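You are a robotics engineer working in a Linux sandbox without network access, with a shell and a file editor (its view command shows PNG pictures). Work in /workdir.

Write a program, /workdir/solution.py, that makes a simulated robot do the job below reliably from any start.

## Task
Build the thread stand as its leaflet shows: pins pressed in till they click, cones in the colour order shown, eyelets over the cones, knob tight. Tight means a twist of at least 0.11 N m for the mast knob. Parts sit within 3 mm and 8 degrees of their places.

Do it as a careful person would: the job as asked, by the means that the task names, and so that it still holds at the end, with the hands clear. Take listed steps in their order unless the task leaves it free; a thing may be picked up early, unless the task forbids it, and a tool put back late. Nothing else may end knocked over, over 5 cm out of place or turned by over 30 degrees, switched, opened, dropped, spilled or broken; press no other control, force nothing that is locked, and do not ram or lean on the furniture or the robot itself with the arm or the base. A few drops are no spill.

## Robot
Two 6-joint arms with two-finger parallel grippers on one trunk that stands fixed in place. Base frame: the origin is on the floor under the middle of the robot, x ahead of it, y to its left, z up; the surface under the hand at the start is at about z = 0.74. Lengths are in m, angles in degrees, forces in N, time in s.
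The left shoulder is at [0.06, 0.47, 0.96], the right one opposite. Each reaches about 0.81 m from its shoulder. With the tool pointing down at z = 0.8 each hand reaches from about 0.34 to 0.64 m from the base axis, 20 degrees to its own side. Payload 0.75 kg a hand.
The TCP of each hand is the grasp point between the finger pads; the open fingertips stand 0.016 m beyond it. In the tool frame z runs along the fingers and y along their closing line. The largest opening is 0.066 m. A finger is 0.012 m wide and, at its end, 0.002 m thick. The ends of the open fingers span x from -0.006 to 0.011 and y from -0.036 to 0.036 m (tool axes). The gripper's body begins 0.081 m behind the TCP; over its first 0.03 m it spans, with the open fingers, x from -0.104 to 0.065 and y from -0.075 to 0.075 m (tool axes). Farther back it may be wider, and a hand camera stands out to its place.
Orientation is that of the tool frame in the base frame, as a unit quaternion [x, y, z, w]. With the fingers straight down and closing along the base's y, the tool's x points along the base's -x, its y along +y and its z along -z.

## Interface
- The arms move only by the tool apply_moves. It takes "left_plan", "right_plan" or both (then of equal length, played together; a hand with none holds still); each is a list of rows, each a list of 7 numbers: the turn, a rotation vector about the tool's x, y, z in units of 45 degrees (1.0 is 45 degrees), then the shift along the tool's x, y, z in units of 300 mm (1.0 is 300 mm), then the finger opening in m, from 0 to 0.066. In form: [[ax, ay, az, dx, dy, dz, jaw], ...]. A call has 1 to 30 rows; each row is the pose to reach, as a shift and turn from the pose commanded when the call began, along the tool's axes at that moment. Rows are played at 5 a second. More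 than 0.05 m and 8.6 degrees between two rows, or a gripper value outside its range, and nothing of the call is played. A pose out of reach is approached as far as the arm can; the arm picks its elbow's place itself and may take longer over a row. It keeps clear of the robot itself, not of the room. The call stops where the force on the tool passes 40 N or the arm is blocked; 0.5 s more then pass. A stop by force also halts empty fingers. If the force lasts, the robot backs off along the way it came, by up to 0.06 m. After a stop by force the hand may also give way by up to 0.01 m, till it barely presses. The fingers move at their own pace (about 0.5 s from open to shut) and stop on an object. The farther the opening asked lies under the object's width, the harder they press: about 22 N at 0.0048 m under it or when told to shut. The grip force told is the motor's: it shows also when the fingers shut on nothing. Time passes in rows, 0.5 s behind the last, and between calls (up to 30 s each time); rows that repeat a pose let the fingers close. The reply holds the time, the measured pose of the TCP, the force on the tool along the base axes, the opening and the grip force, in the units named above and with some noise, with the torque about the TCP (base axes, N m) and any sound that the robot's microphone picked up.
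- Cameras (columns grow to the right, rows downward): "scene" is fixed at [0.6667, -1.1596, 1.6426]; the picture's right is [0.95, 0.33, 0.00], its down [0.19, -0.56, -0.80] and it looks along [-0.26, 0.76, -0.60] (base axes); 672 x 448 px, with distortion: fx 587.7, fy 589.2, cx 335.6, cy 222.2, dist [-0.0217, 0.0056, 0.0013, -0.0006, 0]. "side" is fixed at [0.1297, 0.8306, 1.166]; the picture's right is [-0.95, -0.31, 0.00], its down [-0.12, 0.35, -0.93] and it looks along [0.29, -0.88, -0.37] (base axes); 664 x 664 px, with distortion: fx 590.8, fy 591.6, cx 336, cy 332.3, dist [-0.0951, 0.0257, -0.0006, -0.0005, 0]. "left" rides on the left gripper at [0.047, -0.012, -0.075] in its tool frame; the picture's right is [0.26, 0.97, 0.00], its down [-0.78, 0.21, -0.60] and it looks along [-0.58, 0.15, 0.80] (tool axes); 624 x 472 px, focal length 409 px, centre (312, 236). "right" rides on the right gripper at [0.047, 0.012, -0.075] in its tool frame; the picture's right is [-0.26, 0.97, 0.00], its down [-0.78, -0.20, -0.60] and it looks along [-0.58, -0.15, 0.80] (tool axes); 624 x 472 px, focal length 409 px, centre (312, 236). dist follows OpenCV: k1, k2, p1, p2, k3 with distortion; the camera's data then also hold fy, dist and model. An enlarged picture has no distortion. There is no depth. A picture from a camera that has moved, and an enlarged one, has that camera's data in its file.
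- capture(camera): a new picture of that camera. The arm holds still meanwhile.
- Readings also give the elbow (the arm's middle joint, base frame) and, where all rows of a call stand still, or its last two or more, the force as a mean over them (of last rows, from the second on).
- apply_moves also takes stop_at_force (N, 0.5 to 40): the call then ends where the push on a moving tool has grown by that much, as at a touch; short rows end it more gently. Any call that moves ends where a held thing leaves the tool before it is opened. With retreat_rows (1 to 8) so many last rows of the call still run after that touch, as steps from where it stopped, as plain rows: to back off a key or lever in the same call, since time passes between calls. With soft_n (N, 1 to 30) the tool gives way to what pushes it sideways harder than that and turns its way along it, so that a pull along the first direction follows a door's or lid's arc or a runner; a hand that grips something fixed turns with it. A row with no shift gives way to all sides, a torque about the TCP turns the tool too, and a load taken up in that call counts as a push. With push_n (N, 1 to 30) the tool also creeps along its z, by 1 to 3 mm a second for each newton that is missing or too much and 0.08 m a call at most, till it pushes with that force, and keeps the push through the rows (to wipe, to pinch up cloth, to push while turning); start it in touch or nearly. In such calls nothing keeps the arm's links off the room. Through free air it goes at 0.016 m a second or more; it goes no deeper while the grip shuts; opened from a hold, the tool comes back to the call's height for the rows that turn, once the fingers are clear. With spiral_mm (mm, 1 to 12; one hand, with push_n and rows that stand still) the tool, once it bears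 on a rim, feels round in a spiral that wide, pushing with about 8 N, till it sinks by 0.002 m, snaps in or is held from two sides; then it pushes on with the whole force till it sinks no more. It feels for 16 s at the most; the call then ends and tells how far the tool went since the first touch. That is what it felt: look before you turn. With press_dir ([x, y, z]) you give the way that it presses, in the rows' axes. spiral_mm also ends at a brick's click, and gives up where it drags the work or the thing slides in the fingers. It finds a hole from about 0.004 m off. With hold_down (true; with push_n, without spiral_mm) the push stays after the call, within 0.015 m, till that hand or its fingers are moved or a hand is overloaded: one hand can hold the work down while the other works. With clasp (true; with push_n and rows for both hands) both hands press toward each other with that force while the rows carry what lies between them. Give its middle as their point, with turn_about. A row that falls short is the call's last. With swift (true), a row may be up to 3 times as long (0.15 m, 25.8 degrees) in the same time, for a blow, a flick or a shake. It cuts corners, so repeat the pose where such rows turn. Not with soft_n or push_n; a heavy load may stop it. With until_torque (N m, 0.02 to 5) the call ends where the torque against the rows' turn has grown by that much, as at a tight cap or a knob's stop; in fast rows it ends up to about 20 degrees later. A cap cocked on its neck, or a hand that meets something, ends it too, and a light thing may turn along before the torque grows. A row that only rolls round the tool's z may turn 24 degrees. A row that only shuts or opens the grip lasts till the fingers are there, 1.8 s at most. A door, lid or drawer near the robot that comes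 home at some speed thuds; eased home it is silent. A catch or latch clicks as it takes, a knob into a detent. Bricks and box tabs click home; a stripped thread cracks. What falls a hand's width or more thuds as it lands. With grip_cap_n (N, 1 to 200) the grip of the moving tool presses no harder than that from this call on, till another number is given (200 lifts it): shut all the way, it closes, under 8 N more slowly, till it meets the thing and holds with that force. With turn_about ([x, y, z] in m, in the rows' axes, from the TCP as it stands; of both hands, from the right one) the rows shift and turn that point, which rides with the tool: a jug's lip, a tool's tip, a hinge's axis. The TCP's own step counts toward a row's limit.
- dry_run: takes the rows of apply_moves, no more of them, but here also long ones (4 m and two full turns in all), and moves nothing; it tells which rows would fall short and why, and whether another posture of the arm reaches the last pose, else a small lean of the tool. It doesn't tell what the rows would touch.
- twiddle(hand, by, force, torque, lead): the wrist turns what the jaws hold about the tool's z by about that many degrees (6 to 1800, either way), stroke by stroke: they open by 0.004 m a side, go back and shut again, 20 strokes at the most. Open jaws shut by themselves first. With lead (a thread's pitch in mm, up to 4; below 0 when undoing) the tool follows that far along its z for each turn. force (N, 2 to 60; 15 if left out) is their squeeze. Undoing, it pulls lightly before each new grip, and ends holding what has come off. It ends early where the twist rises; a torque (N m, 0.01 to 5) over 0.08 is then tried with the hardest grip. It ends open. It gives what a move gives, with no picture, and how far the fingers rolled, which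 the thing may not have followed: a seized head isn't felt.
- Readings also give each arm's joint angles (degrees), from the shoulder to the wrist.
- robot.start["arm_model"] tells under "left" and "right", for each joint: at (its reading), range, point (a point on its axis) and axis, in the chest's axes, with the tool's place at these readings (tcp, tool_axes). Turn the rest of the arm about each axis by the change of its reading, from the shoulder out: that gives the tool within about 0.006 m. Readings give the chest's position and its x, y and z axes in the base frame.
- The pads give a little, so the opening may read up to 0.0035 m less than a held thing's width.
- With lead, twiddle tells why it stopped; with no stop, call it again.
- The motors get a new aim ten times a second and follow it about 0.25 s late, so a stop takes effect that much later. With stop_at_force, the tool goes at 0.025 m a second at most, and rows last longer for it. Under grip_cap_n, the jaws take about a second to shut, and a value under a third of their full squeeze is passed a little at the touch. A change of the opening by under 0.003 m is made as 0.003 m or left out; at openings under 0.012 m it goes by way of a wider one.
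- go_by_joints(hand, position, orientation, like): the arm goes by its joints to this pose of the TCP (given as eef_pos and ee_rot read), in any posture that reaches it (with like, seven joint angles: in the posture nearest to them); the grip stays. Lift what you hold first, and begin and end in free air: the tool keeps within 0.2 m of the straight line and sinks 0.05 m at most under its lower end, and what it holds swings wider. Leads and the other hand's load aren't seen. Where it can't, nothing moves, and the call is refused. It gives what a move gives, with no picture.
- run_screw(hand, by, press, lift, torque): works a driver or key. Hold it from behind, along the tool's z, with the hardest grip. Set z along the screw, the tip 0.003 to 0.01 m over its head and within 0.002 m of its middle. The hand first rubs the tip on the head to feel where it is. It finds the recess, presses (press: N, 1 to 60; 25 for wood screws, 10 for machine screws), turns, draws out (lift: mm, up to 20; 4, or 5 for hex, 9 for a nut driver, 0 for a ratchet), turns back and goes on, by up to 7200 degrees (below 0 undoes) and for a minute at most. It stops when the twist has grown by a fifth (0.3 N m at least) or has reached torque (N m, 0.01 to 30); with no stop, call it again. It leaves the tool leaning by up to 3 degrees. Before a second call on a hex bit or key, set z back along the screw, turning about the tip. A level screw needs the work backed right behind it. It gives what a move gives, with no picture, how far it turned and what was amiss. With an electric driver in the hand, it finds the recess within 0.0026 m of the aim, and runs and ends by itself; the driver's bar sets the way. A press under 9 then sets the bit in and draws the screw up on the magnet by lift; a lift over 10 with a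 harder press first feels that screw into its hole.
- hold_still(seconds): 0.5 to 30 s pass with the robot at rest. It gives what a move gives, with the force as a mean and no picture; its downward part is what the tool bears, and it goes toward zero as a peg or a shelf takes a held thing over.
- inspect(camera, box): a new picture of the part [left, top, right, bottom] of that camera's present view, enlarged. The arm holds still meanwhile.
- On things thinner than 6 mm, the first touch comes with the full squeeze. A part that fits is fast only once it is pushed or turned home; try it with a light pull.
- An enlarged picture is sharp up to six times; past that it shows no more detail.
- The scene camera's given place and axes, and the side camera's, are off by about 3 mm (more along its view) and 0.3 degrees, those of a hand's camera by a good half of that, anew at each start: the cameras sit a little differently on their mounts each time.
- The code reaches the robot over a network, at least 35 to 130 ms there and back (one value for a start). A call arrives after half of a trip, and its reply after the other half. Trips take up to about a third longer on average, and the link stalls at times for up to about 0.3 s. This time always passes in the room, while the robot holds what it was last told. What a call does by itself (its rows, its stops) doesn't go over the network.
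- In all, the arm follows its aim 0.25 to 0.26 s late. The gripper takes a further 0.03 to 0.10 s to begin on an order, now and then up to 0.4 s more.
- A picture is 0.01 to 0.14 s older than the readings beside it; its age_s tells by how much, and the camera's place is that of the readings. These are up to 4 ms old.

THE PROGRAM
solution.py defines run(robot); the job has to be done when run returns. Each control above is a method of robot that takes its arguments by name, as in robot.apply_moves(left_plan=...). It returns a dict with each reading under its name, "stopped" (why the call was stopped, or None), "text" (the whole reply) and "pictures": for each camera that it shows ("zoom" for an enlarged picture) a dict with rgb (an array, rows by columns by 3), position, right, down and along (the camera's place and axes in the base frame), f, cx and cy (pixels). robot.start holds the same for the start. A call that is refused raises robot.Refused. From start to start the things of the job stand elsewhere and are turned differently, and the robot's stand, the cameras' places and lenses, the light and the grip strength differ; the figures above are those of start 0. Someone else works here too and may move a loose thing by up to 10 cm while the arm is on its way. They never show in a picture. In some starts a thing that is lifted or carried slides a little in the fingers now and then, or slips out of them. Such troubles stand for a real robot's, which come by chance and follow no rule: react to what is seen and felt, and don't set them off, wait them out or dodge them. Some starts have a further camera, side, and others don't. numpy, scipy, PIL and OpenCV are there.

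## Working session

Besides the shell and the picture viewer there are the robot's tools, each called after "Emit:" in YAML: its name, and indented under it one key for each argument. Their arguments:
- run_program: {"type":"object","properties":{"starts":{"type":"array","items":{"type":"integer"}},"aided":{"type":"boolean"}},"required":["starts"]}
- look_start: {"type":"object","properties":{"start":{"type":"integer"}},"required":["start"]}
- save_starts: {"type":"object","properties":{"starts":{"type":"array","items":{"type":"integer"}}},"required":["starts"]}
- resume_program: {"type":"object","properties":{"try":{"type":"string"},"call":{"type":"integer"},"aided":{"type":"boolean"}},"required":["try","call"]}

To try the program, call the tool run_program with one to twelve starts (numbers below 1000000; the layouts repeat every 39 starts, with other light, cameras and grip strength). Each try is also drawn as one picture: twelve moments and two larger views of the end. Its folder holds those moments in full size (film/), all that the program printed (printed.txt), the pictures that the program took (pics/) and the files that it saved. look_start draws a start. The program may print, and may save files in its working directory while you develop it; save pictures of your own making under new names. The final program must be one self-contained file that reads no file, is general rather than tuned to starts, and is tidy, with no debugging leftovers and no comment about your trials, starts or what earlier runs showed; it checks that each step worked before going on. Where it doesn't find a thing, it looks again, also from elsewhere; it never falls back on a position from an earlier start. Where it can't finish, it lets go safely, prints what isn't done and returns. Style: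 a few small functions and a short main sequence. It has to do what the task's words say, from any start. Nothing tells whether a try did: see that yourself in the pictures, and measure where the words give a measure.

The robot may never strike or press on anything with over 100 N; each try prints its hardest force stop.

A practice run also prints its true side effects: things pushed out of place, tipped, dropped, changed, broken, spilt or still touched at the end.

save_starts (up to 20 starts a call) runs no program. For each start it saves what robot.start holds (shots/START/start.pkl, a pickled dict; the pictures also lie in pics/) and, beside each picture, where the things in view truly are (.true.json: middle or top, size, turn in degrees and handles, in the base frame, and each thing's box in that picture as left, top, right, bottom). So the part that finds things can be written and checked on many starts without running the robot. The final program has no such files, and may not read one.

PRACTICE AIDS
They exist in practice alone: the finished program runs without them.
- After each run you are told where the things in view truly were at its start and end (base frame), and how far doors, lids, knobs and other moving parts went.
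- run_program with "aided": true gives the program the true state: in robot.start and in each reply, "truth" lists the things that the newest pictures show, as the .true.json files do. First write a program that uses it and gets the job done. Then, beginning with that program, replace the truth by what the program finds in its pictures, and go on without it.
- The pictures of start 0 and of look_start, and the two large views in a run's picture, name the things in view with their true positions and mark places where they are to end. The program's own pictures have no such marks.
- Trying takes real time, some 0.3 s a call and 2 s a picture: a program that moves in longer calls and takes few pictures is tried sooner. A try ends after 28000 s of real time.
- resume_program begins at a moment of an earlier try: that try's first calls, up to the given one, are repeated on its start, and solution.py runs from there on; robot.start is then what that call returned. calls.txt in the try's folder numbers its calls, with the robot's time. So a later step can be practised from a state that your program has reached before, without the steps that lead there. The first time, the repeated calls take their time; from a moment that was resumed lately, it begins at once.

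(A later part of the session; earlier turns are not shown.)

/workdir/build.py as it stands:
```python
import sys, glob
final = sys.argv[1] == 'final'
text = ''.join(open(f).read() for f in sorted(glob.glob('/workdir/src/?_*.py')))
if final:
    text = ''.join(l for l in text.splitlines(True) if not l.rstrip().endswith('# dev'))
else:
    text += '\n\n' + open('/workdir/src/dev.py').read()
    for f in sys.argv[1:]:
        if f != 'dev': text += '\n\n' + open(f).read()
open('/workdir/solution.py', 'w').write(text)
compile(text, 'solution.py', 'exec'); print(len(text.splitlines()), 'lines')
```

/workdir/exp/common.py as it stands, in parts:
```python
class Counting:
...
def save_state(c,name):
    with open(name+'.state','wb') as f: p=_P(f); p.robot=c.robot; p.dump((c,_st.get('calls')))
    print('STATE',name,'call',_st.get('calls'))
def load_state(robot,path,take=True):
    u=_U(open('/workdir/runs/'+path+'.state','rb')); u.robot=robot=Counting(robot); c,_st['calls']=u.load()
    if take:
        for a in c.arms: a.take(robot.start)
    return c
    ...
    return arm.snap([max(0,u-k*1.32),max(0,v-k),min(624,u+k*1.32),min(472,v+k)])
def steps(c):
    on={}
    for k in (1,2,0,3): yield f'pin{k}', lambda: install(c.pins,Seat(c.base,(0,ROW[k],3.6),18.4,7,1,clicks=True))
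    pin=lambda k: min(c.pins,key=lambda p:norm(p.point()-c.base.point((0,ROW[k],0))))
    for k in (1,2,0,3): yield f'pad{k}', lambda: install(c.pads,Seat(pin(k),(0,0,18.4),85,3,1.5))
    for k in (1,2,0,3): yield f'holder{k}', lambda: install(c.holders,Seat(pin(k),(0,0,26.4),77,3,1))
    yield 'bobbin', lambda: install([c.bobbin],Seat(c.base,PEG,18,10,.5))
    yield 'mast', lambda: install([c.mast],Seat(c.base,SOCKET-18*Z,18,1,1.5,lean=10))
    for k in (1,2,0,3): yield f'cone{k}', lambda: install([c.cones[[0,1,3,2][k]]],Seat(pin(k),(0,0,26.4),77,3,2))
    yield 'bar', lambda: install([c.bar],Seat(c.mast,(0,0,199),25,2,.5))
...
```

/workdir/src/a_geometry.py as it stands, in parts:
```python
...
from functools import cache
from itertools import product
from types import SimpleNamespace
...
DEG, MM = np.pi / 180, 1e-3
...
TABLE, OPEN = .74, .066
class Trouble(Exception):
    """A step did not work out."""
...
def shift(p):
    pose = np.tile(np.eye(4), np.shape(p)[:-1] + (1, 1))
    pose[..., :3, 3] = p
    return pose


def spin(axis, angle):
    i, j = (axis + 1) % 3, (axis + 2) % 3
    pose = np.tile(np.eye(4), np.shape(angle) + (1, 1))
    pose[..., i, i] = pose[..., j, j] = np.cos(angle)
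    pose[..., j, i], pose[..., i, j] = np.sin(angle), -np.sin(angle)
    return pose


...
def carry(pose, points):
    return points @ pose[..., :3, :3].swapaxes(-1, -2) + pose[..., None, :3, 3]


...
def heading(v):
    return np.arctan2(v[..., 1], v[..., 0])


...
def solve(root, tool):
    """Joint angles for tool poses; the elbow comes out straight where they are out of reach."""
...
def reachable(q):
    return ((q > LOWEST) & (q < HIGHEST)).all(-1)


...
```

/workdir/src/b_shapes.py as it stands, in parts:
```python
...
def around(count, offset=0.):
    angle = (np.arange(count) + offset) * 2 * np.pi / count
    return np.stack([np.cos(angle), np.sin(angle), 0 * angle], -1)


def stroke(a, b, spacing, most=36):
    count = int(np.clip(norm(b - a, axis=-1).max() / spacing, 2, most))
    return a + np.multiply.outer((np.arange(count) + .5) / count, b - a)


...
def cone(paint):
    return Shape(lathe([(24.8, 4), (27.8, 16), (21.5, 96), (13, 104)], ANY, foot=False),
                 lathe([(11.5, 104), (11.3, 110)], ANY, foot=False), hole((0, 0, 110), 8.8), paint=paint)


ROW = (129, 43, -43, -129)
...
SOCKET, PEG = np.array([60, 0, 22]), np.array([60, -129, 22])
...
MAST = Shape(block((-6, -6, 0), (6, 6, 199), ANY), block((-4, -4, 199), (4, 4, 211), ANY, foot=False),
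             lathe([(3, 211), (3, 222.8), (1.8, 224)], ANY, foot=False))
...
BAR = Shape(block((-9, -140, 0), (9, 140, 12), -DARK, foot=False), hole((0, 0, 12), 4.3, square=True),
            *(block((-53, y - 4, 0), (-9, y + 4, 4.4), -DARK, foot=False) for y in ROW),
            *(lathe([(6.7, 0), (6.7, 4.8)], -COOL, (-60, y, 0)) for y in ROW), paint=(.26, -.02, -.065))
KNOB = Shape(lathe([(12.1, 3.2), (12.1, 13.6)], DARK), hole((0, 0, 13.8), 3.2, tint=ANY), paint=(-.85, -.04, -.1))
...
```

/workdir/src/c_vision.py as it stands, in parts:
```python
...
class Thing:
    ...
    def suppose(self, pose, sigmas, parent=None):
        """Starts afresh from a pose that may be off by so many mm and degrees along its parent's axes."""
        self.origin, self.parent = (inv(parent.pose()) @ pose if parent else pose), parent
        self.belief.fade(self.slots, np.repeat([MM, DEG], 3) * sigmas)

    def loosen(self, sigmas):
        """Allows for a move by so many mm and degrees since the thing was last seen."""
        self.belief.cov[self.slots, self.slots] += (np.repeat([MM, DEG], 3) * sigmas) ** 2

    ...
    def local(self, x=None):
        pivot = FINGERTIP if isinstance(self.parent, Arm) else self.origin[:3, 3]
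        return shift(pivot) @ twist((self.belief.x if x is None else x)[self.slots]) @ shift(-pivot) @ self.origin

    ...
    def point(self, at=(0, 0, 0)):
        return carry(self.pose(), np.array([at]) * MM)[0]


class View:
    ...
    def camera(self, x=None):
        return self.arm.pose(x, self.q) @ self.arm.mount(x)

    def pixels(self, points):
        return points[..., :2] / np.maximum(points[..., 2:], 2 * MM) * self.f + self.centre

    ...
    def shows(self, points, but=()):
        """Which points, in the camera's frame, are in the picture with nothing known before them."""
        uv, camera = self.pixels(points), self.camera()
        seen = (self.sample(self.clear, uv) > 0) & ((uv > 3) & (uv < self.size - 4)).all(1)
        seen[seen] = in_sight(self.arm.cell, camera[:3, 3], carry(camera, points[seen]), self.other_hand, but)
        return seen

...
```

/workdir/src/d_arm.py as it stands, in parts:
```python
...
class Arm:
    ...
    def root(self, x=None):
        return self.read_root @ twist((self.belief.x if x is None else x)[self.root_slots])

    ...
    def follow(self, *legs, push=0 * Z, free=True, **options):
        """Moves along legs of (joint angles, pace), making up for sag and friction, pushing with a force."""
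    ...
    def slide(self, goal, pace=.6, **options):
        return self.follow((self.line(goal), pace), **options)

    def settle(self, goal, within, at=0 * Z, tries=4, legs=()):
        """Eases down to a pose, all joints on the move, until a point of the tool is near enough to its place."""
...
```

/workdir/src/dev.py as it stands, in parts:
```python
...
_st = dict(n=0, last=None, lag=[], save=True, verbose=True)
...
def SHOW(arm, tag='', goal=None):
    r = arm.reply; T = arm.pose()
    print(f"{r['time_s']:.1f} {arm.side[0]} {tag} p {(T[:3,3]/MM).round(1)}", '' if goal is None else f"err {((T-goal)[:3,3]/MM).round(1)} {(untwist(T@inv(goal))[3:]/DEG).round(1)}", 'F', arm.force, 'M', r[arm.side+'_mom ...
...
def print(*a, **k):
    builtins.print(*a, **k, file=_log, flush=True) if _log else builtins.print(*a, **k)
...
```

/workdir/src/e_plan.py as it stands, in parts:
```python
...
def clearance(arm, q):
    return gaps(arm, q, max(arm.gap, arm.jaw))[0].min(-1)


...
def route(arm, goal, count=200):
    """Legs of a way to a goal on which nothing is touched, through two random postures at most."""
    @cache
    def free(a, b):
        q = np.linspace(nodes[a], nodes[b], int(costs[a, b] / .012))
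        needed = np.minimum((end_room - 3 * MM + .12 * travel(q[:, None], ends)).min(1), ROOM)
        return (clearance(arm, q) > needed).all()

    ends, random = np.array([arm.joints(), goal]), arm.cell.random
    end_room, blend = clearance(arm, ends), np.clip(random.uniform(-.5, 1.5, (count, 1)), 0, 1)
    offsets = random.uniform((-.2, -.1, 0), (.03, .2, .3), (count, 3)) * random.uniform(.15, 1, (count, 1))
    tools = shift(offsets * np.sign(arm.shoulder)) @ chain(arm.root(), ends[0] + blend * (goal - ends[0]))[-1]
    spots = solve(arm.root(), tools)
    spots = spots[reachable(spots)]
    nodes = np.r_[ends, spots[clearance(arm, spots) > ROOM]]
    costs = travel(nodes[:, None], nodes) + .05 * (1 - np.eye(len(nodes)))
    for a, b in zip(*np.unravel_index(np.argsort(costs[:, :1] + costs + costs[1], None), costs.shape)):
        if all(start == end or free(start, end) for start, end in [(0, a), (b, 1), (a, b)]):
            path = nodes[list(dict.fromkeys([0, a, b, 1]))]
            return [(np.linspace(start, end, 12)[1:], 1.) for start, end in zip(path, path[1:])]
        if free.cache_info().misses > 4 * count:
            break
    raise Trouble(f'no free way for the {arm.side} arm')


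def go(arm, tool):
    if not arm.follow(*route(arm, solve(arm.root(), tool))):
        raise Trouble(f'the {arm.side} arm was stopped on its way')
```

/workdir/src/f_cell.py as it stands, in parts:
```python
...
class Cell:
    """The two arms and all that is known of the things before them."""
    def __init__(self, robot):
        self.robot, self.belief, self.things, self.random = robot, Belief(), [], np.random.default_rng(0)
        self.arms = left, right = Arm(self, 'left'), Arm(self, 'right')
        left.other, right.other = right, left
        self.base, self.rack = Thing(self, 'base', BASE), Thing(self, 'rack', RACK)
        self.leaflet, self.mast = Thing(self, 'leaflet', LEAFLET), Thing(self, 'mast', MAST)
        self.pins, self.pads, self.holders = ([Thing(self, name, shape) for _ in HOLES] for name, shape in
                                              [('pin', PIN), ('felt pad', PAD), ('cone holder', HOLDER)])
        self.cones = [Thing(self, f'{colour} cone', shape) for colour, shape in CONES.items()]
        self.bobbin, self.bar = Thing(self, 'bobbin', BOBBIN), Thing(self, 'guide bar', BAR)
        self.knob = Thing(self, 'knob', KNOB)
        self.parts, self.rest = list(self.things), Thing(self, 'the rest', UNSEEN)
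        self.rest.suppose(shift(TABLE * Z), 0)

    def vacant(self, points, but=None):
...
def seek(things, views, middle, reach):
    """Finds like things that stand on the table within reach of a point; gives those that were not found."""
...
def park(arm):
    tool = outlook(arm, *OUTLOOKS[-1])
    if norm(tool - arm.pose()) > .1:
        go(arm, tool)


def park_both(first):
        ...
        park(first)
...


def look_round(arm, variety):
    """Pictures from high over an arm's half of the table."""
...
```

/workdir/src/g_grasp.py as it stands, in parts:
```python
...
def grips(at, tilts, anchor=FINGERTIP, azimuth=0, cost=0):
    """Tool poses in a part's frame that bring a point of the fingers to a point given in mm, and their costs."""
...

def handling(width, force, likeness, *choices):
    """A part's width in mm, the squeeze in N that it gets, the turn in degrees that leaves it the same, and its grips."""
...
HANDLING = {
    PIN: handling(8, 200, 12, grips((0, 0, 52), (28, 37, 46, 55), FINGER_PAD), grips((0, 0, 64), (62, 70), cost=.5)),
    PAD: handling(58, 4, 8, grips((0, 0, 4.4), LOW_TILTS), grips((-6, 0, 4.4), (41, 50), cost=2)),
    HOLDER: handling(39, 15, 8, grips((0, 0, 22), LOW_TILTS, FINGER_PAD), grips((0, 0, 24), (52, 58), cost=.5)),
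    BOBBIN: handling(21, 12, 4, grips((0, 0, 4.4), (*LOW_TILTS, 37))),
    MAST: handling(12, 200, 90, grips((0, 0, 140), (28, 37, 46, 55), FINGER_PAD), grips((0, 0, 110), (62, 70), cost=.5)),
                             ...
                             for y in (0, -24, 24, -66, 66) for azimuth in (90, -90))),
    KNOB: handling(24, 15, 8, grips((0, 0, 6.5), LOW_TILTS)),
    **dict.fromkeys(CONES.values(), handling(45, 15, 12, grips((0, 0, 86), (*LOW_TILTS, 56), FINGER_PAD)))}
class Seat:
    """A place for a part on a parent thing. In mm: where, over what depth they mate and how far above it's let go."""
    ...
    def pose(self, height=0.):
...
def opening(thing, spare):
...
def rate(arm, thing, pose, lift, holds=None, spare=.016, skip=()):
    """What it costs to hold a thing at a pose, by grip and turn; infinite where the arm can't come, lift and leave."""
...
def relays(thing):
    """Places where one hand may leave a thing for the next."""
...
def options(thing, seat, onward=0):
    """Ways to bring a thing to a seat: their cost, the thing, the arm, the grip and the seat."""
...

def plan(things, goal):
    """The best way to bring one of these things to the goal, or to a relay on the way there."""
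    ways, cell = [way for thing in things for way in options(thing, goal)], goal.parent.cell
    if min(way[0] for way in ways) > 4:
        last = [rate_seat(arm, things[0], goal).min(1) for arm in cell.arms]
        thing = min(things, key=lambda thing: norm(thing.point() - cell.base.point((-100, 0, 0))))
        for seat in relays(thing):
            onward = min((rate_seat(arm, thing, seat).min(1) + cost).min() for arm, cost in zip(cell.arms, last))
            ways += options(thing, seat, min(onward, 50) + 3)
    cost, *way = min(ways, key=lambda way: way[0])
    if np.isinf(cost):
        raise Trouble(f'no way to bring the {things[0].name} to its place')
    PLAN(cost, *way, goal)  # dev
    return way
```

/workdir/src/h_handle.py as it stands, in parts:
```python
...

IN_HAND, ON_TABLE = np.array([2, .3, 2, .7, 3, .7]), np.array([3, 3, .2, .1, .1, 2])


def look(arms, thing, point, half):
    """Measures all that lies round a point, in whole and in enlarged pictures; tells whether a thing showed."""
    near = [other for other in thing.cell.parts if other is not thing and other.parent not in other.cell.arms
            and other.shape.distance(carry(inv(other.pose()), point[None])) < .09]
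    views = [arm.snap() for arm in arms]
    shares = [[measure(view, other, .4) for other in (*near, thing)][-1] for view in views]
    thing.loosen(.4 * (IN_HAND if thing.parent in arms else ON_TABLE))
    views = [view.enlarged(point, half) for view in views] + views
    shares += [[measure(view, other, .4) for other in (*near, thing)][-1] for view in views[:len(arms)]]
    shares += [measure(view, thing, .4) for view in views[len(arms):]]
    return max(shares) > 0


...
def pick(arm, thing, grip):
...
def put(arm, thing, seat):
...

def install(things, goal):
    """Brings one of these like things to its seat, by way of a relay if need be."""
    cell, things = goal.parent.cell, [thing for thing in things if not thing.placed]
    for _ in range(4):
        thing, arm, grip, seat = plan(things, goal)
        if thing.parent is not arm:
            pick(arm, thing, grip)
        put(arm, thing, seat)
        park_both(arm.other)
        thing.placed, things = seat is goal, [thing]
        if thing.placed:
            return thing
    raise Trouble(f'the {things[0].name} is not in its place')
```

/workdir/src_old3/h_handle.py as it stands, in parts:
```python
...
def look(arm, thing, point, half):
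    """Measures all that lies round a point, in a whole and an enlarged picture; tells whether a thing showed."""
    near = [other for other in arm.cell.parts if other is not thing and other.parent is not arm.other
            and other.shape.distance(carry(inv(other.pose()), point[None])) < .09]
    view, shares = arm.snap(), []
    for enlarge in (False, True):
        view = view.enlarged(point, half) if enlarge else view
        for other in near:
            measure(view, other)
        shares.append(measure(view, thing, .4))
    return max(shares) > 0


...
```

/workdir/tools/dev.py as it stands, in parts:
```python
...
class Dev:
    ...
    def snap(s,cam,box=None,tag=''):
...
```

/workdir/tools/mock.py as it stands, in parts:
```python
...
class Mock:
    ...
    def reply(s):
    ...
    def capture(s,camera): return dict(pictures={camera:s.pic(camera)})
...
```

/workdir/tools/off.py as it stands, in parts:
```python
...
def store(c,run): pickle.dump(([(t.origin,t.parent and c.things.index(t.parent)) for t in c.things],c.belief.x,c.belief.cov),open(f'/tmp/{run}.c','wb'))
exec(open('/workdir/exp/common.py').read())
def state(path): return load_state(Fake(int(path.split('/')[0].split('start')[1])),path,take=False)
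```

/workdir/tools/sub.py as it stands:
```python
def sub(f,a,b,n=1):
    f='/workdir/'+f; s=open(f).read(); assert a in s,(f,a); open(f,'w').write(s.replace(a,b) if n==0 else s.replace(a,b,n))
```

```bash
cd /workdir; cp -r src src_old4; python - <<'EOF'
exec(open('tools/sub.py').read())
sub('src/a_geometry.py','from itertools import product','from itertools import permutations, product')
sub('src/e_plan.py','''    end_room, blend = clearance(arm, ends), np.clip(random.uniform(-.5, 1.5, (count, 1)), 0, 1)
''','''    end_room, blend = clearance(arm, ends), np.clip(random.uniform(-.5, 1.5, (count, 1)), 0, 1)
    if end_room[1] < -3 * MM or not reachable(goal):
        raise Trouble(f'the {arm.side} arm cannot get there')
''')
sub('src/g_grasp.py','KNOB: handling(24, 15, 8,','KNOB: handling(24, 15, 4,')
sub('src/h_handle.py','''IN_HAND, ON_TABLE = np.array([2, .3, 2, .7, 3, .7]), np.array([3, 3, .2, .1, .1, 2])
''','''IN_HAND, ON_TABLE = np.array([2, .3, 2, .7, 3, .7]), np.array([3, 3, .2, .1, .1, 2])
WOBBLE = {MAST: (0, 0, 0, .2, .2, 1), BAR: (.2, .2, .1, .3, .3, 1.5)}
''')
sub('src/h_handle.py','''    views = [arm.snap() for arm in arms]
''','''    for other in near:
        other.loosen(np.multiply(WOBBLE.get(other.shape, 0), other.placed))
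    views = [arm.snap() for arm in arms]
''')
s=open('src/h_handle.py').read()
s=s[:s.index('def install(')]+'''def find_again(thing):
    """Looks from above for a thing that is not where it was thought to be."""
    cell, last, views = thing.cell, thing.point(), []
    thing.suppose(shift(-Z), 0)
    for variety, reach in [(0, .15), (1, .3), (1, .9)]:
        for arm in sorted(cell.arms, key=lambda arm: norm(arm.shoulder - last)):
            views += look_round(arm, variety)
            if not seek([thing], views, last, reach):
                return
    raise Trouble(f'the {thing.name} is lost')


def recover(arm, thing):
    """Gets clear after a mishap, and finds out where the thing is now."""
    holding = thing.parent is arm and arm.gap > .6 * HANDLING[thing.shape].width
    if not holding:
        thing.suppose(thing.pose(), ON_TABLE, thing.parent if thing.parent is not arm else None)
        arm.grip(opening(thing, .016))
        arm.slide(arm.pose() @ shift(-.03 * Z), .5)
    for height in (.1, .05):
        with suppress(Trouble):
            go(arm, shift(height * Z) @ arm.pose())
            break
    if not holding:
        park_both(arm)
        if not thing.parent:
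            find_again(thing)


def install(things, goal):
    """Brings one of these like things to a seat, by way of a relay if need be, and tries again after a mishap."""
    things = [thing for thing in things if not thing.placed]
    for _ in range(8):
        thing, arm, grip, seat = plan(things, goal)
        things = [thing]
        try:
            if thing.parent is not arm:
                pick(arm, thing, grip)
            put(arm, thing, seat)
        except Trouble as trouble:
            print(f'Trying again: {trouble}.')
            MISHAP(arm, thing)  # dev
            recover(arm, thing)
            continue
        park_both(arm.other)
        if seat is goal:
            thing.placed = goal.depth > 0
            return
    raise Trouble(f'the {things[0].name} is not in its place')
'''
open('src/h_handle.py','w').write(s)
open('src/i_job.py','w').write('''

# -------------------------------------------------------------------- knob

KNOB_HOLDS = np.array([pose for pose, _ in grips((4, 0, 8), (41, 48, 54))])
BAR_LEVEL, KNOB_LEVEL, THREAD = 200, 212, 6


def sweep(knob):
    """The arm, and its tool poses round the knob's axis, that give the longest clockwise stroke."""
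    turns, sweeps = HANDLING[KNOB].turns, []
    for arm in knob.cell.arms:
        for hold, costs in zip(KNOB_HOLDS, rate(arm, knob, shift(knob.point()), .01, KNOB_HOLDS, skip=[knob])):
            for first in range(len(turns)):
                order = first - np.arange(len(turns))
                sweeps.append((arm, turns[order[:np.isfinite(costs[order]).argmin()][1:-2]] @ hold))
    return max(sweeps, key=lambda way: len(way[1]))


def swing_to(arm, knob, tools, first):
    """Swings the open fingers round the knob to one of the tool poses, and measures the knob there."""
    now = norm(tools[:, :3, :3] - arm.pose()[:3, :3], axis=(1, 2)).argmin()
    way = np.linspace(now, first - 1, abs(now - first + 1) + 1).round().astype(int)
    q = solve(arm.root(), shift(knob.point()) @ tools)
    arm.follow((q[way], .9), (q[[first]], .1))
    knob.loosen((.2, .2, .4, .2, .2, 0))
    if not look([arm], knob, knob.point(), .04):
        raise Trouble('the knob is not on the mast')


def wind(arm, knob, tools, squeeze, torque):
    """Takes the knob at the first tool pose, turns it through the others and lets go; tells whether it resisted."""
    start = shift(knob.point()) @ tools[0]
    if norm((start - arm.pose())[:3, 3]) > 2 * MM:
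        arm.settle(start, (1.2 * MM, 2 * MM))
    arm.grip(0, grip_cap_n=squeeze)
    SHOW(arm, 'wind from', start)  # dev
    axis = knob.point() + ((arm.pose() - start)[2, 3] - 1.5 * MM) * Z
    turned = arm.follow((solve(arm.root(), shift(axis) @ tools), .5), free=False, until_torque=torque)
    SHOW(arm, f'wound {torque} h {(knob.local()[2, 3] / MM - KNOB_LEVEL):.1f} skew {skew(knob.cell) / DEG:.1f}', shift(axis) @ tools[-1])  # dev
    arm.grip(opening(knob, .016))
    return not turned


def skew(cell):
    return heading((inv(cell.base.pose()) @ cell.bar.pose())[:3, 0])


def tighten(knob):
    """Screws the knob down until it resists a firm twist, then eases the dragged bar back over the cones."""
    (arm, tools), stops = sweep(knob), 0
    if len(tools) < 7:
        raise Trouble('no room to turn the knob')
    arm.jaw = opening(knob, .016)
    go(arm, shift(knob.point()) @ tools[0] @ shift(-.05 * Z))
    look([arm], knob, knob.point(), .04)
    arm.slide(shift(knob.point()) @ tools[0], .3)
    for _ in range(20 + 1000 // len(tools)):
        swing_to(arm, knob, tools, 1)
        resisted = wind(arm, knob, tools[1:8] if stops else tools[1:], 200, .19 if stops else .1)
        stops = (stops + 1) * resisted
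        if stops > 1 and knob.local()[2, 3] < (KNOB_LEVEL + 2.5) * MM:
            break
    else:
        raise Trouble('the knob does not get tight')
    for _ in range(4):
        swing_to(arm, knob, tools, 4)
        if abs(error := skew(knob.cell)) < 2 * DEG:
            break
        wind(arm, knob, spin(2, np.linspace(0, -.7 * error, 4)) @ tools[4], 5, .05)
    arm.slide(arm.pose() @ shift(-.05 * Z), .5)


# --------------------------------------------------------------------- job

def read_colours(cell, views):
    """Sorts the cones from left to right, as in the leaflet's drawing of the stand from above."""
    rings = (np.outer(-74 - 34.5 * np.arange(4), Y)[:, None] + 38 * Z + 7 * np.roll(around(16), 1, 1)) * MM
    tones = np.full((len(views), 64, 3), np.nan)
    for view, tone in zip(views, tones):
        points = carry(inv(view.camera()) @ cell.leaflet.pose(), rings.reshape(-1, 3))
        seen = view.shows(points, [cell.leaflet])
        tone[seen] = view.tones(view.pixels(points[seen]))
    inks = np.nanmedian(tones.reshape(-1, 4, 16, 3), (0, 2))
    if np.isnan(inks).any():
        raise Trouble('the colour order cannot be read')
    cell.cones = max(permutations(cell.cones), key=lambda cones: (inks * [cone.shape.paint for cone in cones]).sum())
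    print('Colour order:', ', '.join(cone.name for cone in cell.cones))


def steps(cell):
    """The leaflet's steps: the things to choose from, and the seat. What they would wall in is moved out first."""
    base, mast, order = cell.base, cell.mast, (1, 2, 0, 3)
    for thing in (cell.bobbin, cell.knob):
        if (np.abs(thing.point() - base.point((80, 0, 0)))[:2] < (.12, .22)).all():
            yield [thing], aside(thing)
    for k in order:
        yield cell.pins, Seat(base, (0, ROW[k], 3.6), 18.4, 7, 1, clicks=True)
    pins = sorted(cell.pins, key=lambda pin: -pin.point()[1])
    for k in order:
        yield cell.pads, Seat(pins[k], (0, 0, 18.4), 85, 3, 1.5)
    for k in order:
        yield cell.holders, Seat(pins[k], (0, 0, 26.4), 77, 3, 1)
    yield [cell.bobbin], Seat(base, PEG, 18, 10, .5)
    yield [mast], Seat(base, SOCKET - 18 * Z, 18, 1, 1.5, lean=10)
    for k in order:
        yield [cell.cones[k]], Seat(pins[k], (0, 0, 26.4), 77, 3, 2)
    yield [cell.bar], Seat(mast, (0, 0, BAR_LEVEL), 24, 2, .5)
    yield [cell.knob], Seat(mast, (0, 0, KNOB_LEVEL + THREAD), THREAD, 1, .7)


def stand_clear(cell):
    """Sets down what a hand still holds and takes both hands away."""
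    for arm in cell.arms:
        with suppress(Trouble, cell.robot.Refused):
            if thing := arm.held:
                put(arm, thing, aside(thing))
        with suppress(Trouble, cell.robot.Refused):
            arm.grip(max(arm.jaw, arm.gap + .01))
            park(arm)


def run(robot):
    cell = Cell(robot)
    try:
        read_colours(cell, survey(cell))
        for things, seat in steps(cell):
            install(things, seat)
        tighten(cell.knob)
        print('The thread stand is built.')
    except (Trouble, robot.Refused) as trouble:
        left = [thing.name for thing in cell.loose if not thing.placed]
        print(f'Stopped: {trouble}. Not done:', ', '.join(left + ['tightening the knob']))
    stand_clear(cell)
''')
sub('src/f_cell.py','''        self.rest.suppose(shift(TABLE * Z), 0)
''','''        self.loose = self.parts[3:]
        self.rest.suppose(shift(TABLE * Z), 0)
''')
sub('src/g_grasp.py','''def plan(things, goal):''','''def aside(thing):
    """The relay that a thing is brought to most easily."""
    ways = [way for seat in relays(thing) for way in options(thing, seat)]
    if not ways:
        raise Trouble(f'no room to set the {thing.name} down')
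    return min(ways, key=lambda way: way[0])[-1]


def plan(things, goal):''')
open('src/dev.py','a').write('''def MISHAP(arm, thing):
    SHOW(arm, 'MISHAP ' + thing.name); print('   believed', (thing.point()/MM).round(), 'text:', arm.reply['text'][:300].replace('\\n', ' '))
    r = arm.robot.capture(camera='scene'); print('   truth', [(t['name'], t.get('centre'), t.get('size'), t.get('yaw')) for t in r.get('truth', []) if thing.name.split()[-1] in t['name']])
    _st['n'] += 1; os.makedirs('see', exist_ok=True); cv2.imwrite(f"see/{_st['n']:04d}_mishap.jpg", r['pictures']['scene']['rgb'][..., ::-1])
    if 'save_state' in globals(): save_state(arm.cell, f"mishap{_st['n']}")
''')
s=open('exp/common.py').read()
s=s[:s.index('def steps(c):')]+'''_run,_install,_survey,_Cell,_tighten,_steps=run,install,survey,Cell,tighten,steps
def go_on(robot,state=None,last=None,**st):
    """Runs the real main; with a state, from after that state's step on."""
    global install,survey,Cell,tighten,read_colours,steps
    st={**dict(save=True,verbose=True,see=False,adopt=True),**st}
    class Done(Exception): pass
    def survey(c):
        _st.update(save=False,verbose=False,adopt=False); views=_survey(c); _st.update(st); return views
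    def steps(c):
        if not state: c.step=0; save_state(c,'s0')
        for things,seat in _steps(c):
            on=[t for t in things if t.placed and t.parent is seat.parent and norm((t.local()-seat.local)[:3,3])<.01]
            if not on: yield things,seat
    def install(things,seat):
        c=things[0].cell; c.step+=1; print('STEP',c.step,things[0].name,f'cpu {time.process_time():.0f} wall {time.time()-t0:.0f}')
        _install(things,seat); save_state(c,f's{c.step}')
        if c.step==last: raise Done
    def tighten(knob):
        print('STEP tighten',f'cpu {time.process_time():.0f} wall {time.time()-t0:.0f}'); _tighten(knob); print('STEP end',f'cpu {time.process_time():.0f} wall {time.time()-t0:.0f}')
    t0=time.time(); _st['cams']=list(robot.start.get('pictures',{}))
    if state:
        c=load_state(robot,state); _st.update(st); Cell=lambda robot:c; survey=read_colours=lambda *a:None
    else: robot=Counting(robot)
    try: _run(robot)
    except Done: pass
'''
open('exp/common.py','w').write(s)
open('exp/full.py','w').write('def run(robot): go_on(robot)\n')
EOF
python build.py exp/common.py exp/full.py; grep -n "Cell\b" exp/common.py | head
```

```text
1527 lines
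10:        if isinstance(o,type) and o.__name__ in('Cell','Arm','Thing','Belief','View','Shape','Seat'): return ('class',o.__name__)
33:_run,_install,_survey,_Cell,_tighten,_steps=run,install,survey,Cell,tighten,steps
36:    global install,survey,Cell,tighten,read_colours,steps
54:        c=load_state(robot,state); _st.update(st); Cell=lambda robot:c; survey=read_colours=lambda *a:None
```

```bash
cd /workdir; cat > exp/r.py <<'EOF'
_load=load_state
def load_state(robot,state):
    c=_load(robot,state); c.step=20; c.loose=c.parts[3:]; c.cones=[c.cones[k] for k in (0,1,3,2)]; return c
def run(robot): go_on(robot,'030_start4/bar')
EOF
python build.py exp/common.py exp/r.py
```

```text
1530 lines
```

Emit:
resume_program:
  try: "runs/030_start4"
  call: 962
  aided: true

```text
start 4: the program crashed; ended at 1329 s after 0 calls; force stops 0; side effects: none; picture: runs/035_start4/film.png
truly, at the start (base frame, m): felt pad middle [0.394, -0.128, 0.744], turned -2.0 degrees; cone holder middle [0.357, -0.364, 0.759], turned 176.0 degrees; overlock cone middle [0.57, 0.494, 0.795], turned 160.0 degrees; felt pad middle [0.486, -0.156, 0.744], turned -103.0 degrees; cone holder middle [0.499, -0.321, 0.759], turned -17.0 degrees; overlock cone middle [0.479, 0.507, 0.795], turned 115.0 degrees; felt pad middle [0.341, 0.017, 0.744], turned 157.0 degrees; cone holder middle [0.448, -0.397, 0.759], turned -106.0 degrees; overlock cone middle [0.584, 0.396, 0.795], turned -32.0 degrees; felt pad middle [0.343, -0.264, 0.744], turned -21.0 degrees; cone holder middle [0.318, -0.132, 0.759], turned 64.0 degrees; overlock cone middle [0.488, 0.326, 0.795], turned 96.0 degrees; mast middle [0.584, -0.34, 0.856], turned -90.0 degrees; guide bar middle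 [0.357, 0.411, 0.746], turned -81.0 degrees; wound bobbin middle [0.371, 0.159, 0.745], turned 111.0 degrees; spool pin middle [0.585, -0.14, 0.795], turned -90.0 degrees
truly, at the end (base frame, m): felt pad middle [0.492, 0.042, 0.766], turned -121.0 degrees; cone holder middle [0.491, -0.044, 0.788], turned -60.0 degrees; overlock cone middle [0.493, 0.215, 0.825], turned 117.0 degrees; felt pad middle [0.492, 0.214, 0.766], turned -55.0 degrees; cone holder middle [0.492, 0.214, 0.788], turned 128.0 degrees; overlock cone middle [0.492, 0.127, 0.825], turned 141.0 degrees; felt pad middle [0.492, 0.128, 0.766], turned 169.0 degrees; cone holder middle [0.492, 0.042, 0.788], turned 49.0 degrees; overlock cone middle [0.492, 0.042, 0.825], turned -18.0 degrees; felt pad middle [0.492, -0.044, 0.766], turned 77.0 degrees; cone holder middle [0.492, 0.128, 0.788], turned 132.0 degrees; overlock cone middle [0.491, -0.043, 0.825], turned 153.0 degrees; mast middle [0.55, 0.085, 0.856], turned 90.0 degrees; guide bar middle [0.519, 0.085, 0.95], turned -91.0 degrees; wound bobbin middle [0.552, -0.044, 0.767], turned 101.0 degrees; spool pin middle [0.492, 0.128, 0.795], turned -5.0 degrees
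Traceback (most recent call last):
  File "solution.py", line 1530, in run
    def run(robot): go_on(robot,'030_start4/bar')
                    ~~~~~^^^^^^^^^^^^^^^^^^^^^^^^
  File "solution.py", line 1523, in go_on
    try: _run(robot)
         ~~~~^^^^^^^
  File "solution.py", line 1406, in run
    install(things, seat)
    ~~~~~~~^^^^^^^^^^^^^^
  File "solution.py", line 1515, in install
    _install(things,seat); save_state(c,f's{c.step}')
    ~~~~~~~~^^^^^^^^^^^^^
  File "solution.py", line 1263, in install
    thing, arm, grip, seat = plan(things, goal)
                             ~~~~^^^^^^^^^^^^^^
  File "solution.py", line 1073, in plan
    if min(way[0] for way in ways) > 4:
       ~~~^^^^^^^^^^^^^^^^^^^^^^^^
ValueError: min() iterable argument is empty
```

```bash
cd /workdir; python - <<'EOF'
exec(open('tools/sub.py').read())
sub('exp/common.py',"if not on: yield things,seat","if not on and not all(t.placed for t in things): yield things,seat")
EOF
python build.py exp/common.py exp/r.py
```

```text
1530 lines
```

Emit:
resume_program:
  try: "runs/030_start4"
  call: 962
  aided: true

```text
start 4: the program ran to its end; ended at 2051 s after 226 calls; force stops 0; side effects: none; picture: runs/036_start4/film.png
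truly, at the start (base frame, m): felt pad middle [0.394, -0.128, 0.744], turned -2.0 degrees; cone holder middle [0.357, -0.364, 0.759], turned 176.0 degrees; overlock cone middle [0.57, 0.494, 0.795], turned 160.0 degrees; felt pad middle [0.486, -0.156, 0.744], turned -103.0 degrees; cone holder middle [0.499, -0.321, 0.759], turned -17.0 degrees; overlock cone middle [0.479, 0.507, 0.795], turned 115.0 degrees; felt pad middle [0.341, 0.017, 0.744], turned 157.0 degrees; cone holder middle [0.448, -0.397, 0.759], turned -106.0 degrees; overlock cone middle [0.584, 0.396, 0.795], turned -32.0 degrees; felt pad middle [0.343, -0.264, 0.744], turned -21.0 degrees; cone holder middle [0.318, -0.132, 0.759], turned 64.0 degrees; overlock cone middle [0.488, 0.326, 0.795], turned 96.0 degrees; mast middle [0.584, -0.34, 0.856], turned -90.0 degrees; guide bar middle [0.357, 0.411, 0.746], turned -81.0 degrees; wound bobbin middle [0.371, 0.159, 0.745], turned 111.0 degrees; spool pin middle [0.585, -0.14, 0.795], turned -90.0 degrees
truly, at the end (base frame, m): felt pad middle [0.492, 0.042, 0.766], turned -121.0 degrees; overlock cone middle [0.493, 0.214, 0.825], turned 117.0 degrees; felt pad middle [0.492, 0.214, 0.766], turned -55.0 degrees; overlock cone middle [0.492, 0.127, 0.825], turned 141.0 degrees; felt pad middle [0.492, 0.128, 0.766], turned 169.0 degrees; overlock cone middle [0.492, 0.042, 0.825], turned -18.0 degrees; felt pad middle [0.492, -0.044, 0.766], turned 77.0 degrees; overlock cone middle [0.491, -0.043, 0.825], turned 153.0 degrees; mast middle [0.552, 0.085, 0.856], turned 87.0 degrees; guide bar middle [0.523, 0.087, 0.95], turned -93.0 degrees; wound bobbin middle [0.552, -0.044, 0.767], turned 101.0 degrees; mast knob middle [0.552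, 0.085, 0.963], turned 6.0 degrees
```

```bash
cd /workdir; grep -E "STEP|PLAN|where|wound|Trying|Stopped|built|MISHAP" runs/036_start4/log.txt | sed -E 's/ F \[[^]]*\]//; s/ +/ /g; s/ sd \[[^]]*\]//' | cut -c1-190; cat runs/036_start4/printed.txt | tail
```

```text
STEP 21 knob cpu 17 wall 16
PLAN knob at [370. 112. 741.] left cost 0.3 tilt 33 off 0 goal [ 0. 0. 218.]
 where knob [ 1.6 3.3 21.6] lean [ 1.5 -0.6] yaw -35.6 own [-0.6 -0.7 1.2 0.2 1.5 0. ]
 where knob [-0.8 0.1 0.5] lean [ 0.3 -0.8] yaw -36.2 own [-0.3 -0.5 0.8 0.3 1.9 0.1]
 where knob [-0.7 0.7 0.3] lean [-0.9 -0.4] yaw -0.1 own [-0.7 0.7 0.3 0.4 -0.9 -0.1]
STEP tighten cpu 22 wall 98
1424.9 l wound 0.1 h 6.5 skew 0.2 p [543. 92.9 983.1] err [1.2 1.3 1.8] [ 0.1 -0.7 0.1] M [-0.18, -0.19, 0.09] gap 0.0224 33.1 
1461.8 l wound 0.1 h 6.6 skew 1.2 p [544.1 93.7 982.1] err [2.8 2.7 1. ] [ 0. -0.4 -0.1] M [-0.18, -0.23, 0.08] gap 0.0221 33.0 
1499.7 l wound 0.1 h 6.6 skew 0.4 p [545.9 94. 982.4] err [2.7 3.3 1. ] [ 0.1 -0.3 0.5] M [-0.05, -0.13, 0.13] gap 0.0223 33.1 
1532.3 l wound 0.1 h 6.2 skew -0.3 p [548.1 93.7 984.1] err [3.6 2.7 1.3] [ 0.4 -0.4 0.3] M [-0.02, -0.2, 0.11] gap 0.0225 32.8 
1571.2 l wound 0.1 h 5.7 skew -1.3 p [548. 93. 984.3] err [0.6 2.1 1.9] [ 0.1 -0.4 0.4] M [-0.01, -0.06, 0.06] gap 0.023 33.1 
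1604.5 l wound 0.1 h 5.4 skew -1.1 p [549.2 92.5 983.8] err [1.1 1.5 1.5] [-0. -0.3 -0. ] M [0.1, -0.02, 0.08] gap 0.0225 32.7 
1640.0 l wound 0.1 h 5.2 skew 3.2 p [549.8 92.7 983. ] err [1.6 1.6 1.1] [-0.1 -0.1 0.4] M [-0.08, -0.05, 0.09] gap 0.022 33.0 
1668.9 l wound 0.1 h 5.0 skew 3.6 p [549.7 91.4 982.5] err [1.6 0.5 1. ] [ 0.1 -0.2 0.1] M [-0.06, -0.01, 0.11] gap 0.0223 33.2 
1697.9 l wound 0.1 h 4.7 skew 4.2 p [549. 92.7 982.2] err [0.7 1.5 1. ] [-0.1 -0.4 0.4] M [-0.08, 0.08, 0.1] gap 0.0228 32.9 
1727.6 l wound 0.1 h 4.5 skew 3.5 p [549.5 92.8 982.1] err [1.2 1.7 1. ] [-0.1 -0.3 0.4] M [-0.03, -0.11, 0.11] gap 0.023 32.7 
1760.0 l wound 0.1 h 4.3 skew 3.7 p [548.8 92. 980.4] err [0.7 1.4 0.7] [-0.1 -0.4 0.1] M [-0.03, 0.04, 0.09] gap 0.0227 33.2 
1789.8 l wound 0.1 h 4.2 skew 4.0 p [549. 92. 980.8] err [0.7 1.2 0.8] [ 0. -0.2 -0. ] M [0.1, -0.07, 0.08] gap 0.0221 33.1 
1821.8 l wound 0.1 h 3.7 skew 3.3 p [548.6 92.8 980. ] err [0.4 1.7 0.7] [-0. -0.4 0. ] M [-0.07, -0.02, 0.11] gap 0.0221 32.5 
1854.6 l wound 0.1 h 3.3 skew 3.7 p [549.8 92.8 978.3] err [1.7 1.8 0.9] [-0. -0.2 0. ] M [0.08, -0.03, 0.06] gap 0.0224 33.1 
1887.8 l wound 0.1 h 2.9 skew 2.0 p [548.9 93. 978. ] err [0.7 1.8 0.9] [ 0. -0.3 -0.2] M [0.01, -0.12, 0.1] gap 0.0228 33.0 
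1918.2 l wound 0.1 h 2.6 skew 1.0 p [548.8 91.7 979.3] err [0.4 0.5 0.9] [-0.2 -0.2 0.1] M [-0.05, 0.02, 0.08] gap 0.023 32.3 
1955.9 l wound 0.1 h 2.2 skew 1.4 p [548.8 91.8 978.1] err [0.6 1.1 1. ] [-0.1 -0.3 -0.1] M [0.12, 0.0, 0.06] gap 0.0225 32.9 
1987.9 l wound 0.1 h 2.1 skew 0.3 p [548.6 90.2 978.9] err [ 0.4 -0.7 0.7] [-0. -0.2 -0.1] M [-0.1, -0.02, 0.1] gap 0.022 33.5 
2019.5 l wound 0.1 h 1.6 skew 0.9 p [549.3 93.9 977.8] err [1.2 3. 1.1] [ 0.1 0.2 13.6] M [0.01, 0.2, -0.12] gap 0.0221 33.5 stopped in row 29 (left hand): the torque grew by the amount aske
2039.4 l wound 0.19 h 1.8 skew -1.7 p [542.6 87.6 979.8] err [-0.3 1.1 1.5] [-0.2 -0.3 6.9] M [-0.18, 0.05, -0.04] gap 0.0221 33.1 stopped in row 8 (left hand): the torque grew by the amount
STEP end cpu 36 wall 4289
The thread stand is built.
```

View /workdir/runs/036_start4/film.png

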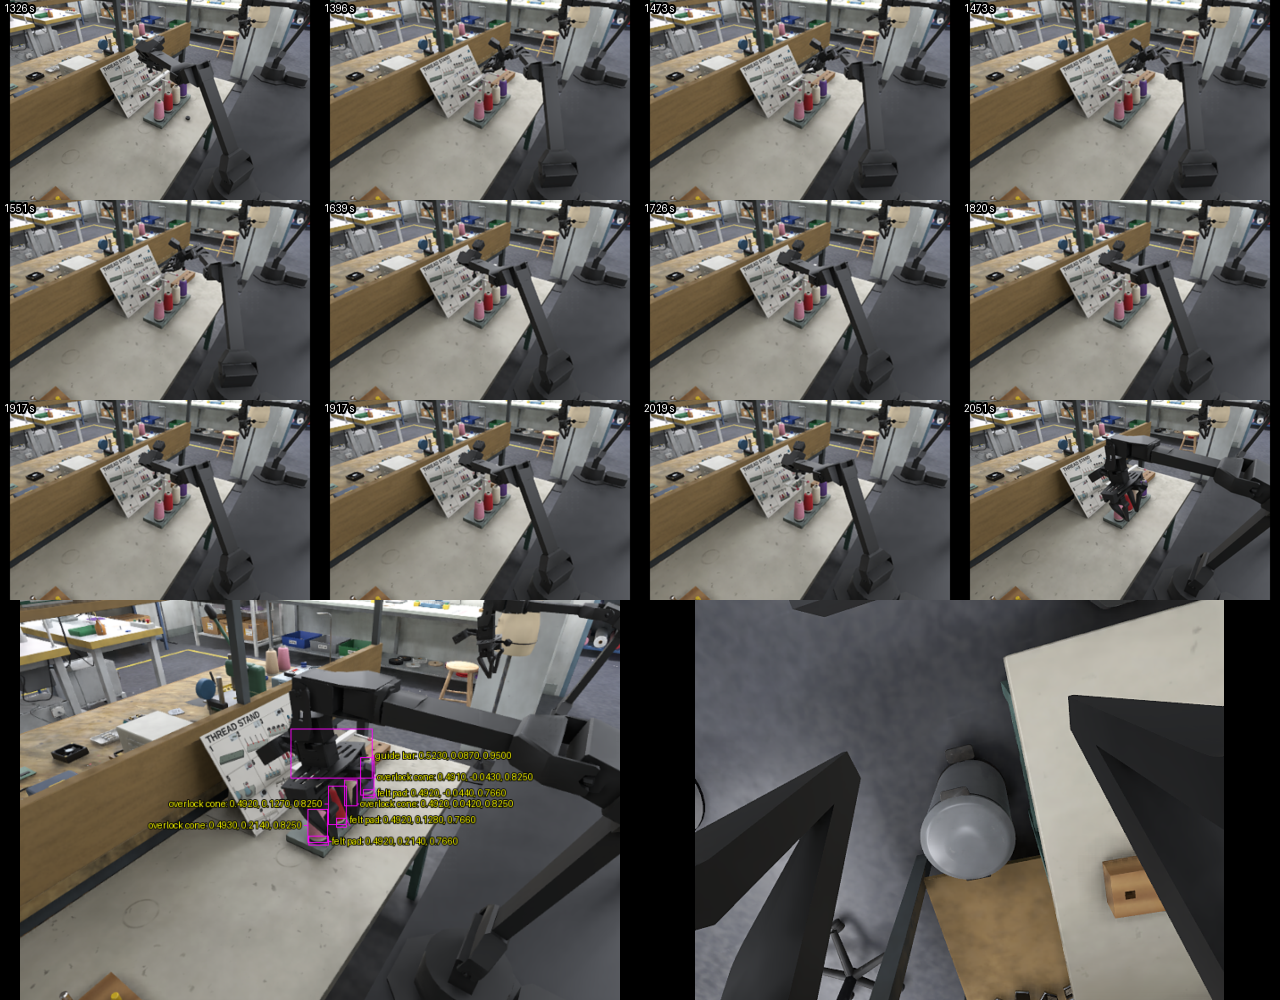

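```bash
cd /workdir/runs/036_start4; ls -l --time-style=full-iso fits | awk 'NR>1{print $7}' | cut -c1-8 | uniq | tr '\n' ' ' | fold -w 200; echo; sed -n '1000,1030p' calls.txt | tr '\n' ';'; echo; for r in 030 033 034 026 027; do echo $r $(ls -l --time-style=full-iso ../${r}_start4/fits 2>/dev/null | awk 'NR>1{print $7}' | cut -c1-8 | sort | sed -n '1p;$p') $(wc -l < ../${r}_start4/calls.txt); done; grep -c settle log.txt
```

```text
18:44:17 18:44:18 18:44:42 18:44:44 18:44:54 18:44:55 18:45:00 18:45:01 18:45:13 18:45:14 18:45:24 18:45:25 18:45:29 18:45:30 18:49:22 18:49:23 18:53:36 18:53:37 18:57:35 18:57:36 19:01:19 19:01:20 19
:05:15 19:05:16 19:08:51 19:08:52 19:12:46 19:12:47 19:15:51 19:15:52 19:18:45 19:18:46 19:21:45 19:21:46 19:25:20 19:25:21 19:28:32 19:28:33 19:32:21 19:32:22 19:36:06 19:36:07 19:39:50 19:39:51 19:4
3:13 19:43:14 19:47:47 19:47:48 19:51:29 19:51:30 19:54:24 19:54:25 19:55:09 19:55:10 
1000 1402.6 s apply_moves;1001 1404.5 s apply_moves;1002 1405.5 s apply_moves;1003 1416.9 s apply_moves;1004 1423.5 s apply_moves;1005 1424.9 s apply_moves;1006 1426.0 s apply_moves;1007 1432.8 s apply_moves;1008 1436.6 s apply_moves;1009 1436.7 s capture;1010 1437.0 s inspect;1011 1438.3 s apply_moves;1012 1450.2 s apply_moves;1013 1460.4 s apply_moves;1014 1461.8 s apply_moves;1015 1462.8 s apply_moves;1016 1469.4 s apply_moves;1017 1473.2 s apply_moves;1018 1473.4 s capture;1019 1473.6 s inspect;1020 1475.7 s apply_moves;1021 1477.5 s apply_moves;1022 1478.6 s apply_moves;1023 1490.5 s apply_moves;1024 1498.3 s apply_moves;1025 1499.7 s apply_moves;1026 1500.7 s apply_moves;1027 1507.4 s apply_moves;1028 1511.2 s apply_moves;1029 1511.3 s capture;1030 1511.6 s inspect;
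030 15:18:36 15:30:27 962
033 16:02:24 16:57:40 1344
034 1314
026 13:46:17 13:57:29 525
027 14:27:14 14:54:39 1060
14
```

```bash
cd /workdir/runs; sed -n '1100,1125p' 033_start4/calls.txt | tr '\n' ';'; echo; ls -l --time-style=full-iso 033_start4/fits | awk 'NR>1{print $7}' | cut -c1-7 | uniq | tr '\n' ' ' | fold -w 200; echo; sed -n '1190,1215p' 034_start4/calls.txt | tr '\n' ';'; echo; ls -l --time-style=full-iso 034_start4/ | head -20; nproc; uptime
```

```text
1100 1549.4 s apply_moves;1101 1551.2 s apply_moves;1102 1552.2 s apply_moves;1103 1558.8 s apply_moves;1104 1560.0 s apply_moves;1105 1560.2 s capture;1106 1560.3 s inspect;1107 1562.4 s apply_moves;1108 1564.2 s apply_moves;1109 1566.1 s apply_moves;1110 1572.8 s apply_moves;1111 1574.6 s apply_moves;1112 1575.6 s apply_moves;1113 1582.2 s apply_moves;1114 1583.2 s apply_moves;1115 1583.4 s capture;1116 1583.5 s inspect;1117 1585.8 s apply_moves;1118 1592.5 s apply_moves;1119 1594.3 s apply_moves;1120 1595.3 s apply_moves;1121 1602.0 s apply_moves;1122 1603.2 s apply_moves;1123 1603.3 s capture;1124 1603.4 s inspect;1125 1605.6 s apply_moves;
16:02:2 16:04:0 16:05:5 16:07:3 16:09:1 16:10:4 16:12:1 16:13:5 16:15:3 16:17:1 16:18:5 16:20:3 16:22:2 16:24:0 16:25:5 16:27:3 16:29:2 16:31:1 16:32:5 16:34:3 16:36:1 16:37:5 16:39:2 16:41:1 16:42:4 
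16:44:1 16:45:5 16:47:3 16:48:5 16:50:5 16:52:3 16:54:2 16:56:0 16:57:4 
1190 1769.9 s apply_moves;1191 1770.0 s inspect;1192 1772.0 s apply_moves;1193 1773.9 s apply_moves;1194 1775.7 s apply_moves;1195 1776.7 s apply_moves;1196 1789.0 s apply_moves;1197 1793.5 s apply_moves;1198 1794.5 s apply_moves;1199 1801.1 s apply_moves;1200 1802.2 s apply_moves;1201 1802.3 s inspect;1202 1804.3 s apply_moves;1203 1805.3 s apply_moves;1204 1817.5 s apply_moves;1205 1821.9 s apply_moves;1206 1822.9 s apply_moves;1207 1829.5 s apply_moves;1208 1830.5 s apply_moves;1209 1830.7 s inspect;1210 1831.8 s apply_moves;1211 1842.8 s apply_moves;1212 1849.2 s apply_moves;1213 1850.2 s apply_moves;1214 1856.9 s apply_moves;1215 1858.1 s apply_moves;
total 1400
-rw-r--r-- 1 agent agent   30075 1970-01-01 00:00:00.000000000 +0000 calls.txt
drwxr-xr-x 2 agent agent    4096 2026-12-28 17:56:39.125104601 +0000 film
-rw-r--r-- 1 agent agent 1302773 1970-01-01 00:00:00.000000000 +0000 film.png
-rw-r--r-- 1 agent agent   11199 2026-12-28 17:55:52.861102649 +0000 log.txt
drwxr-xr-x 2 agent agent    4096 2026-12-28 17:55:52.670360887 +0000 pics
-rw-r--r-- 1 agent agent       0 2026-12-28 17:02:45.822453627 +0000 printed.txt
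-rw-r--r-- 1 agent agent   70881 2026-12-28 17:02:45.535569652 +0000 solution.py
2
 20:00:22 up  9:17,  0 users,  load average: 0.00, 0.01, 0.00
```

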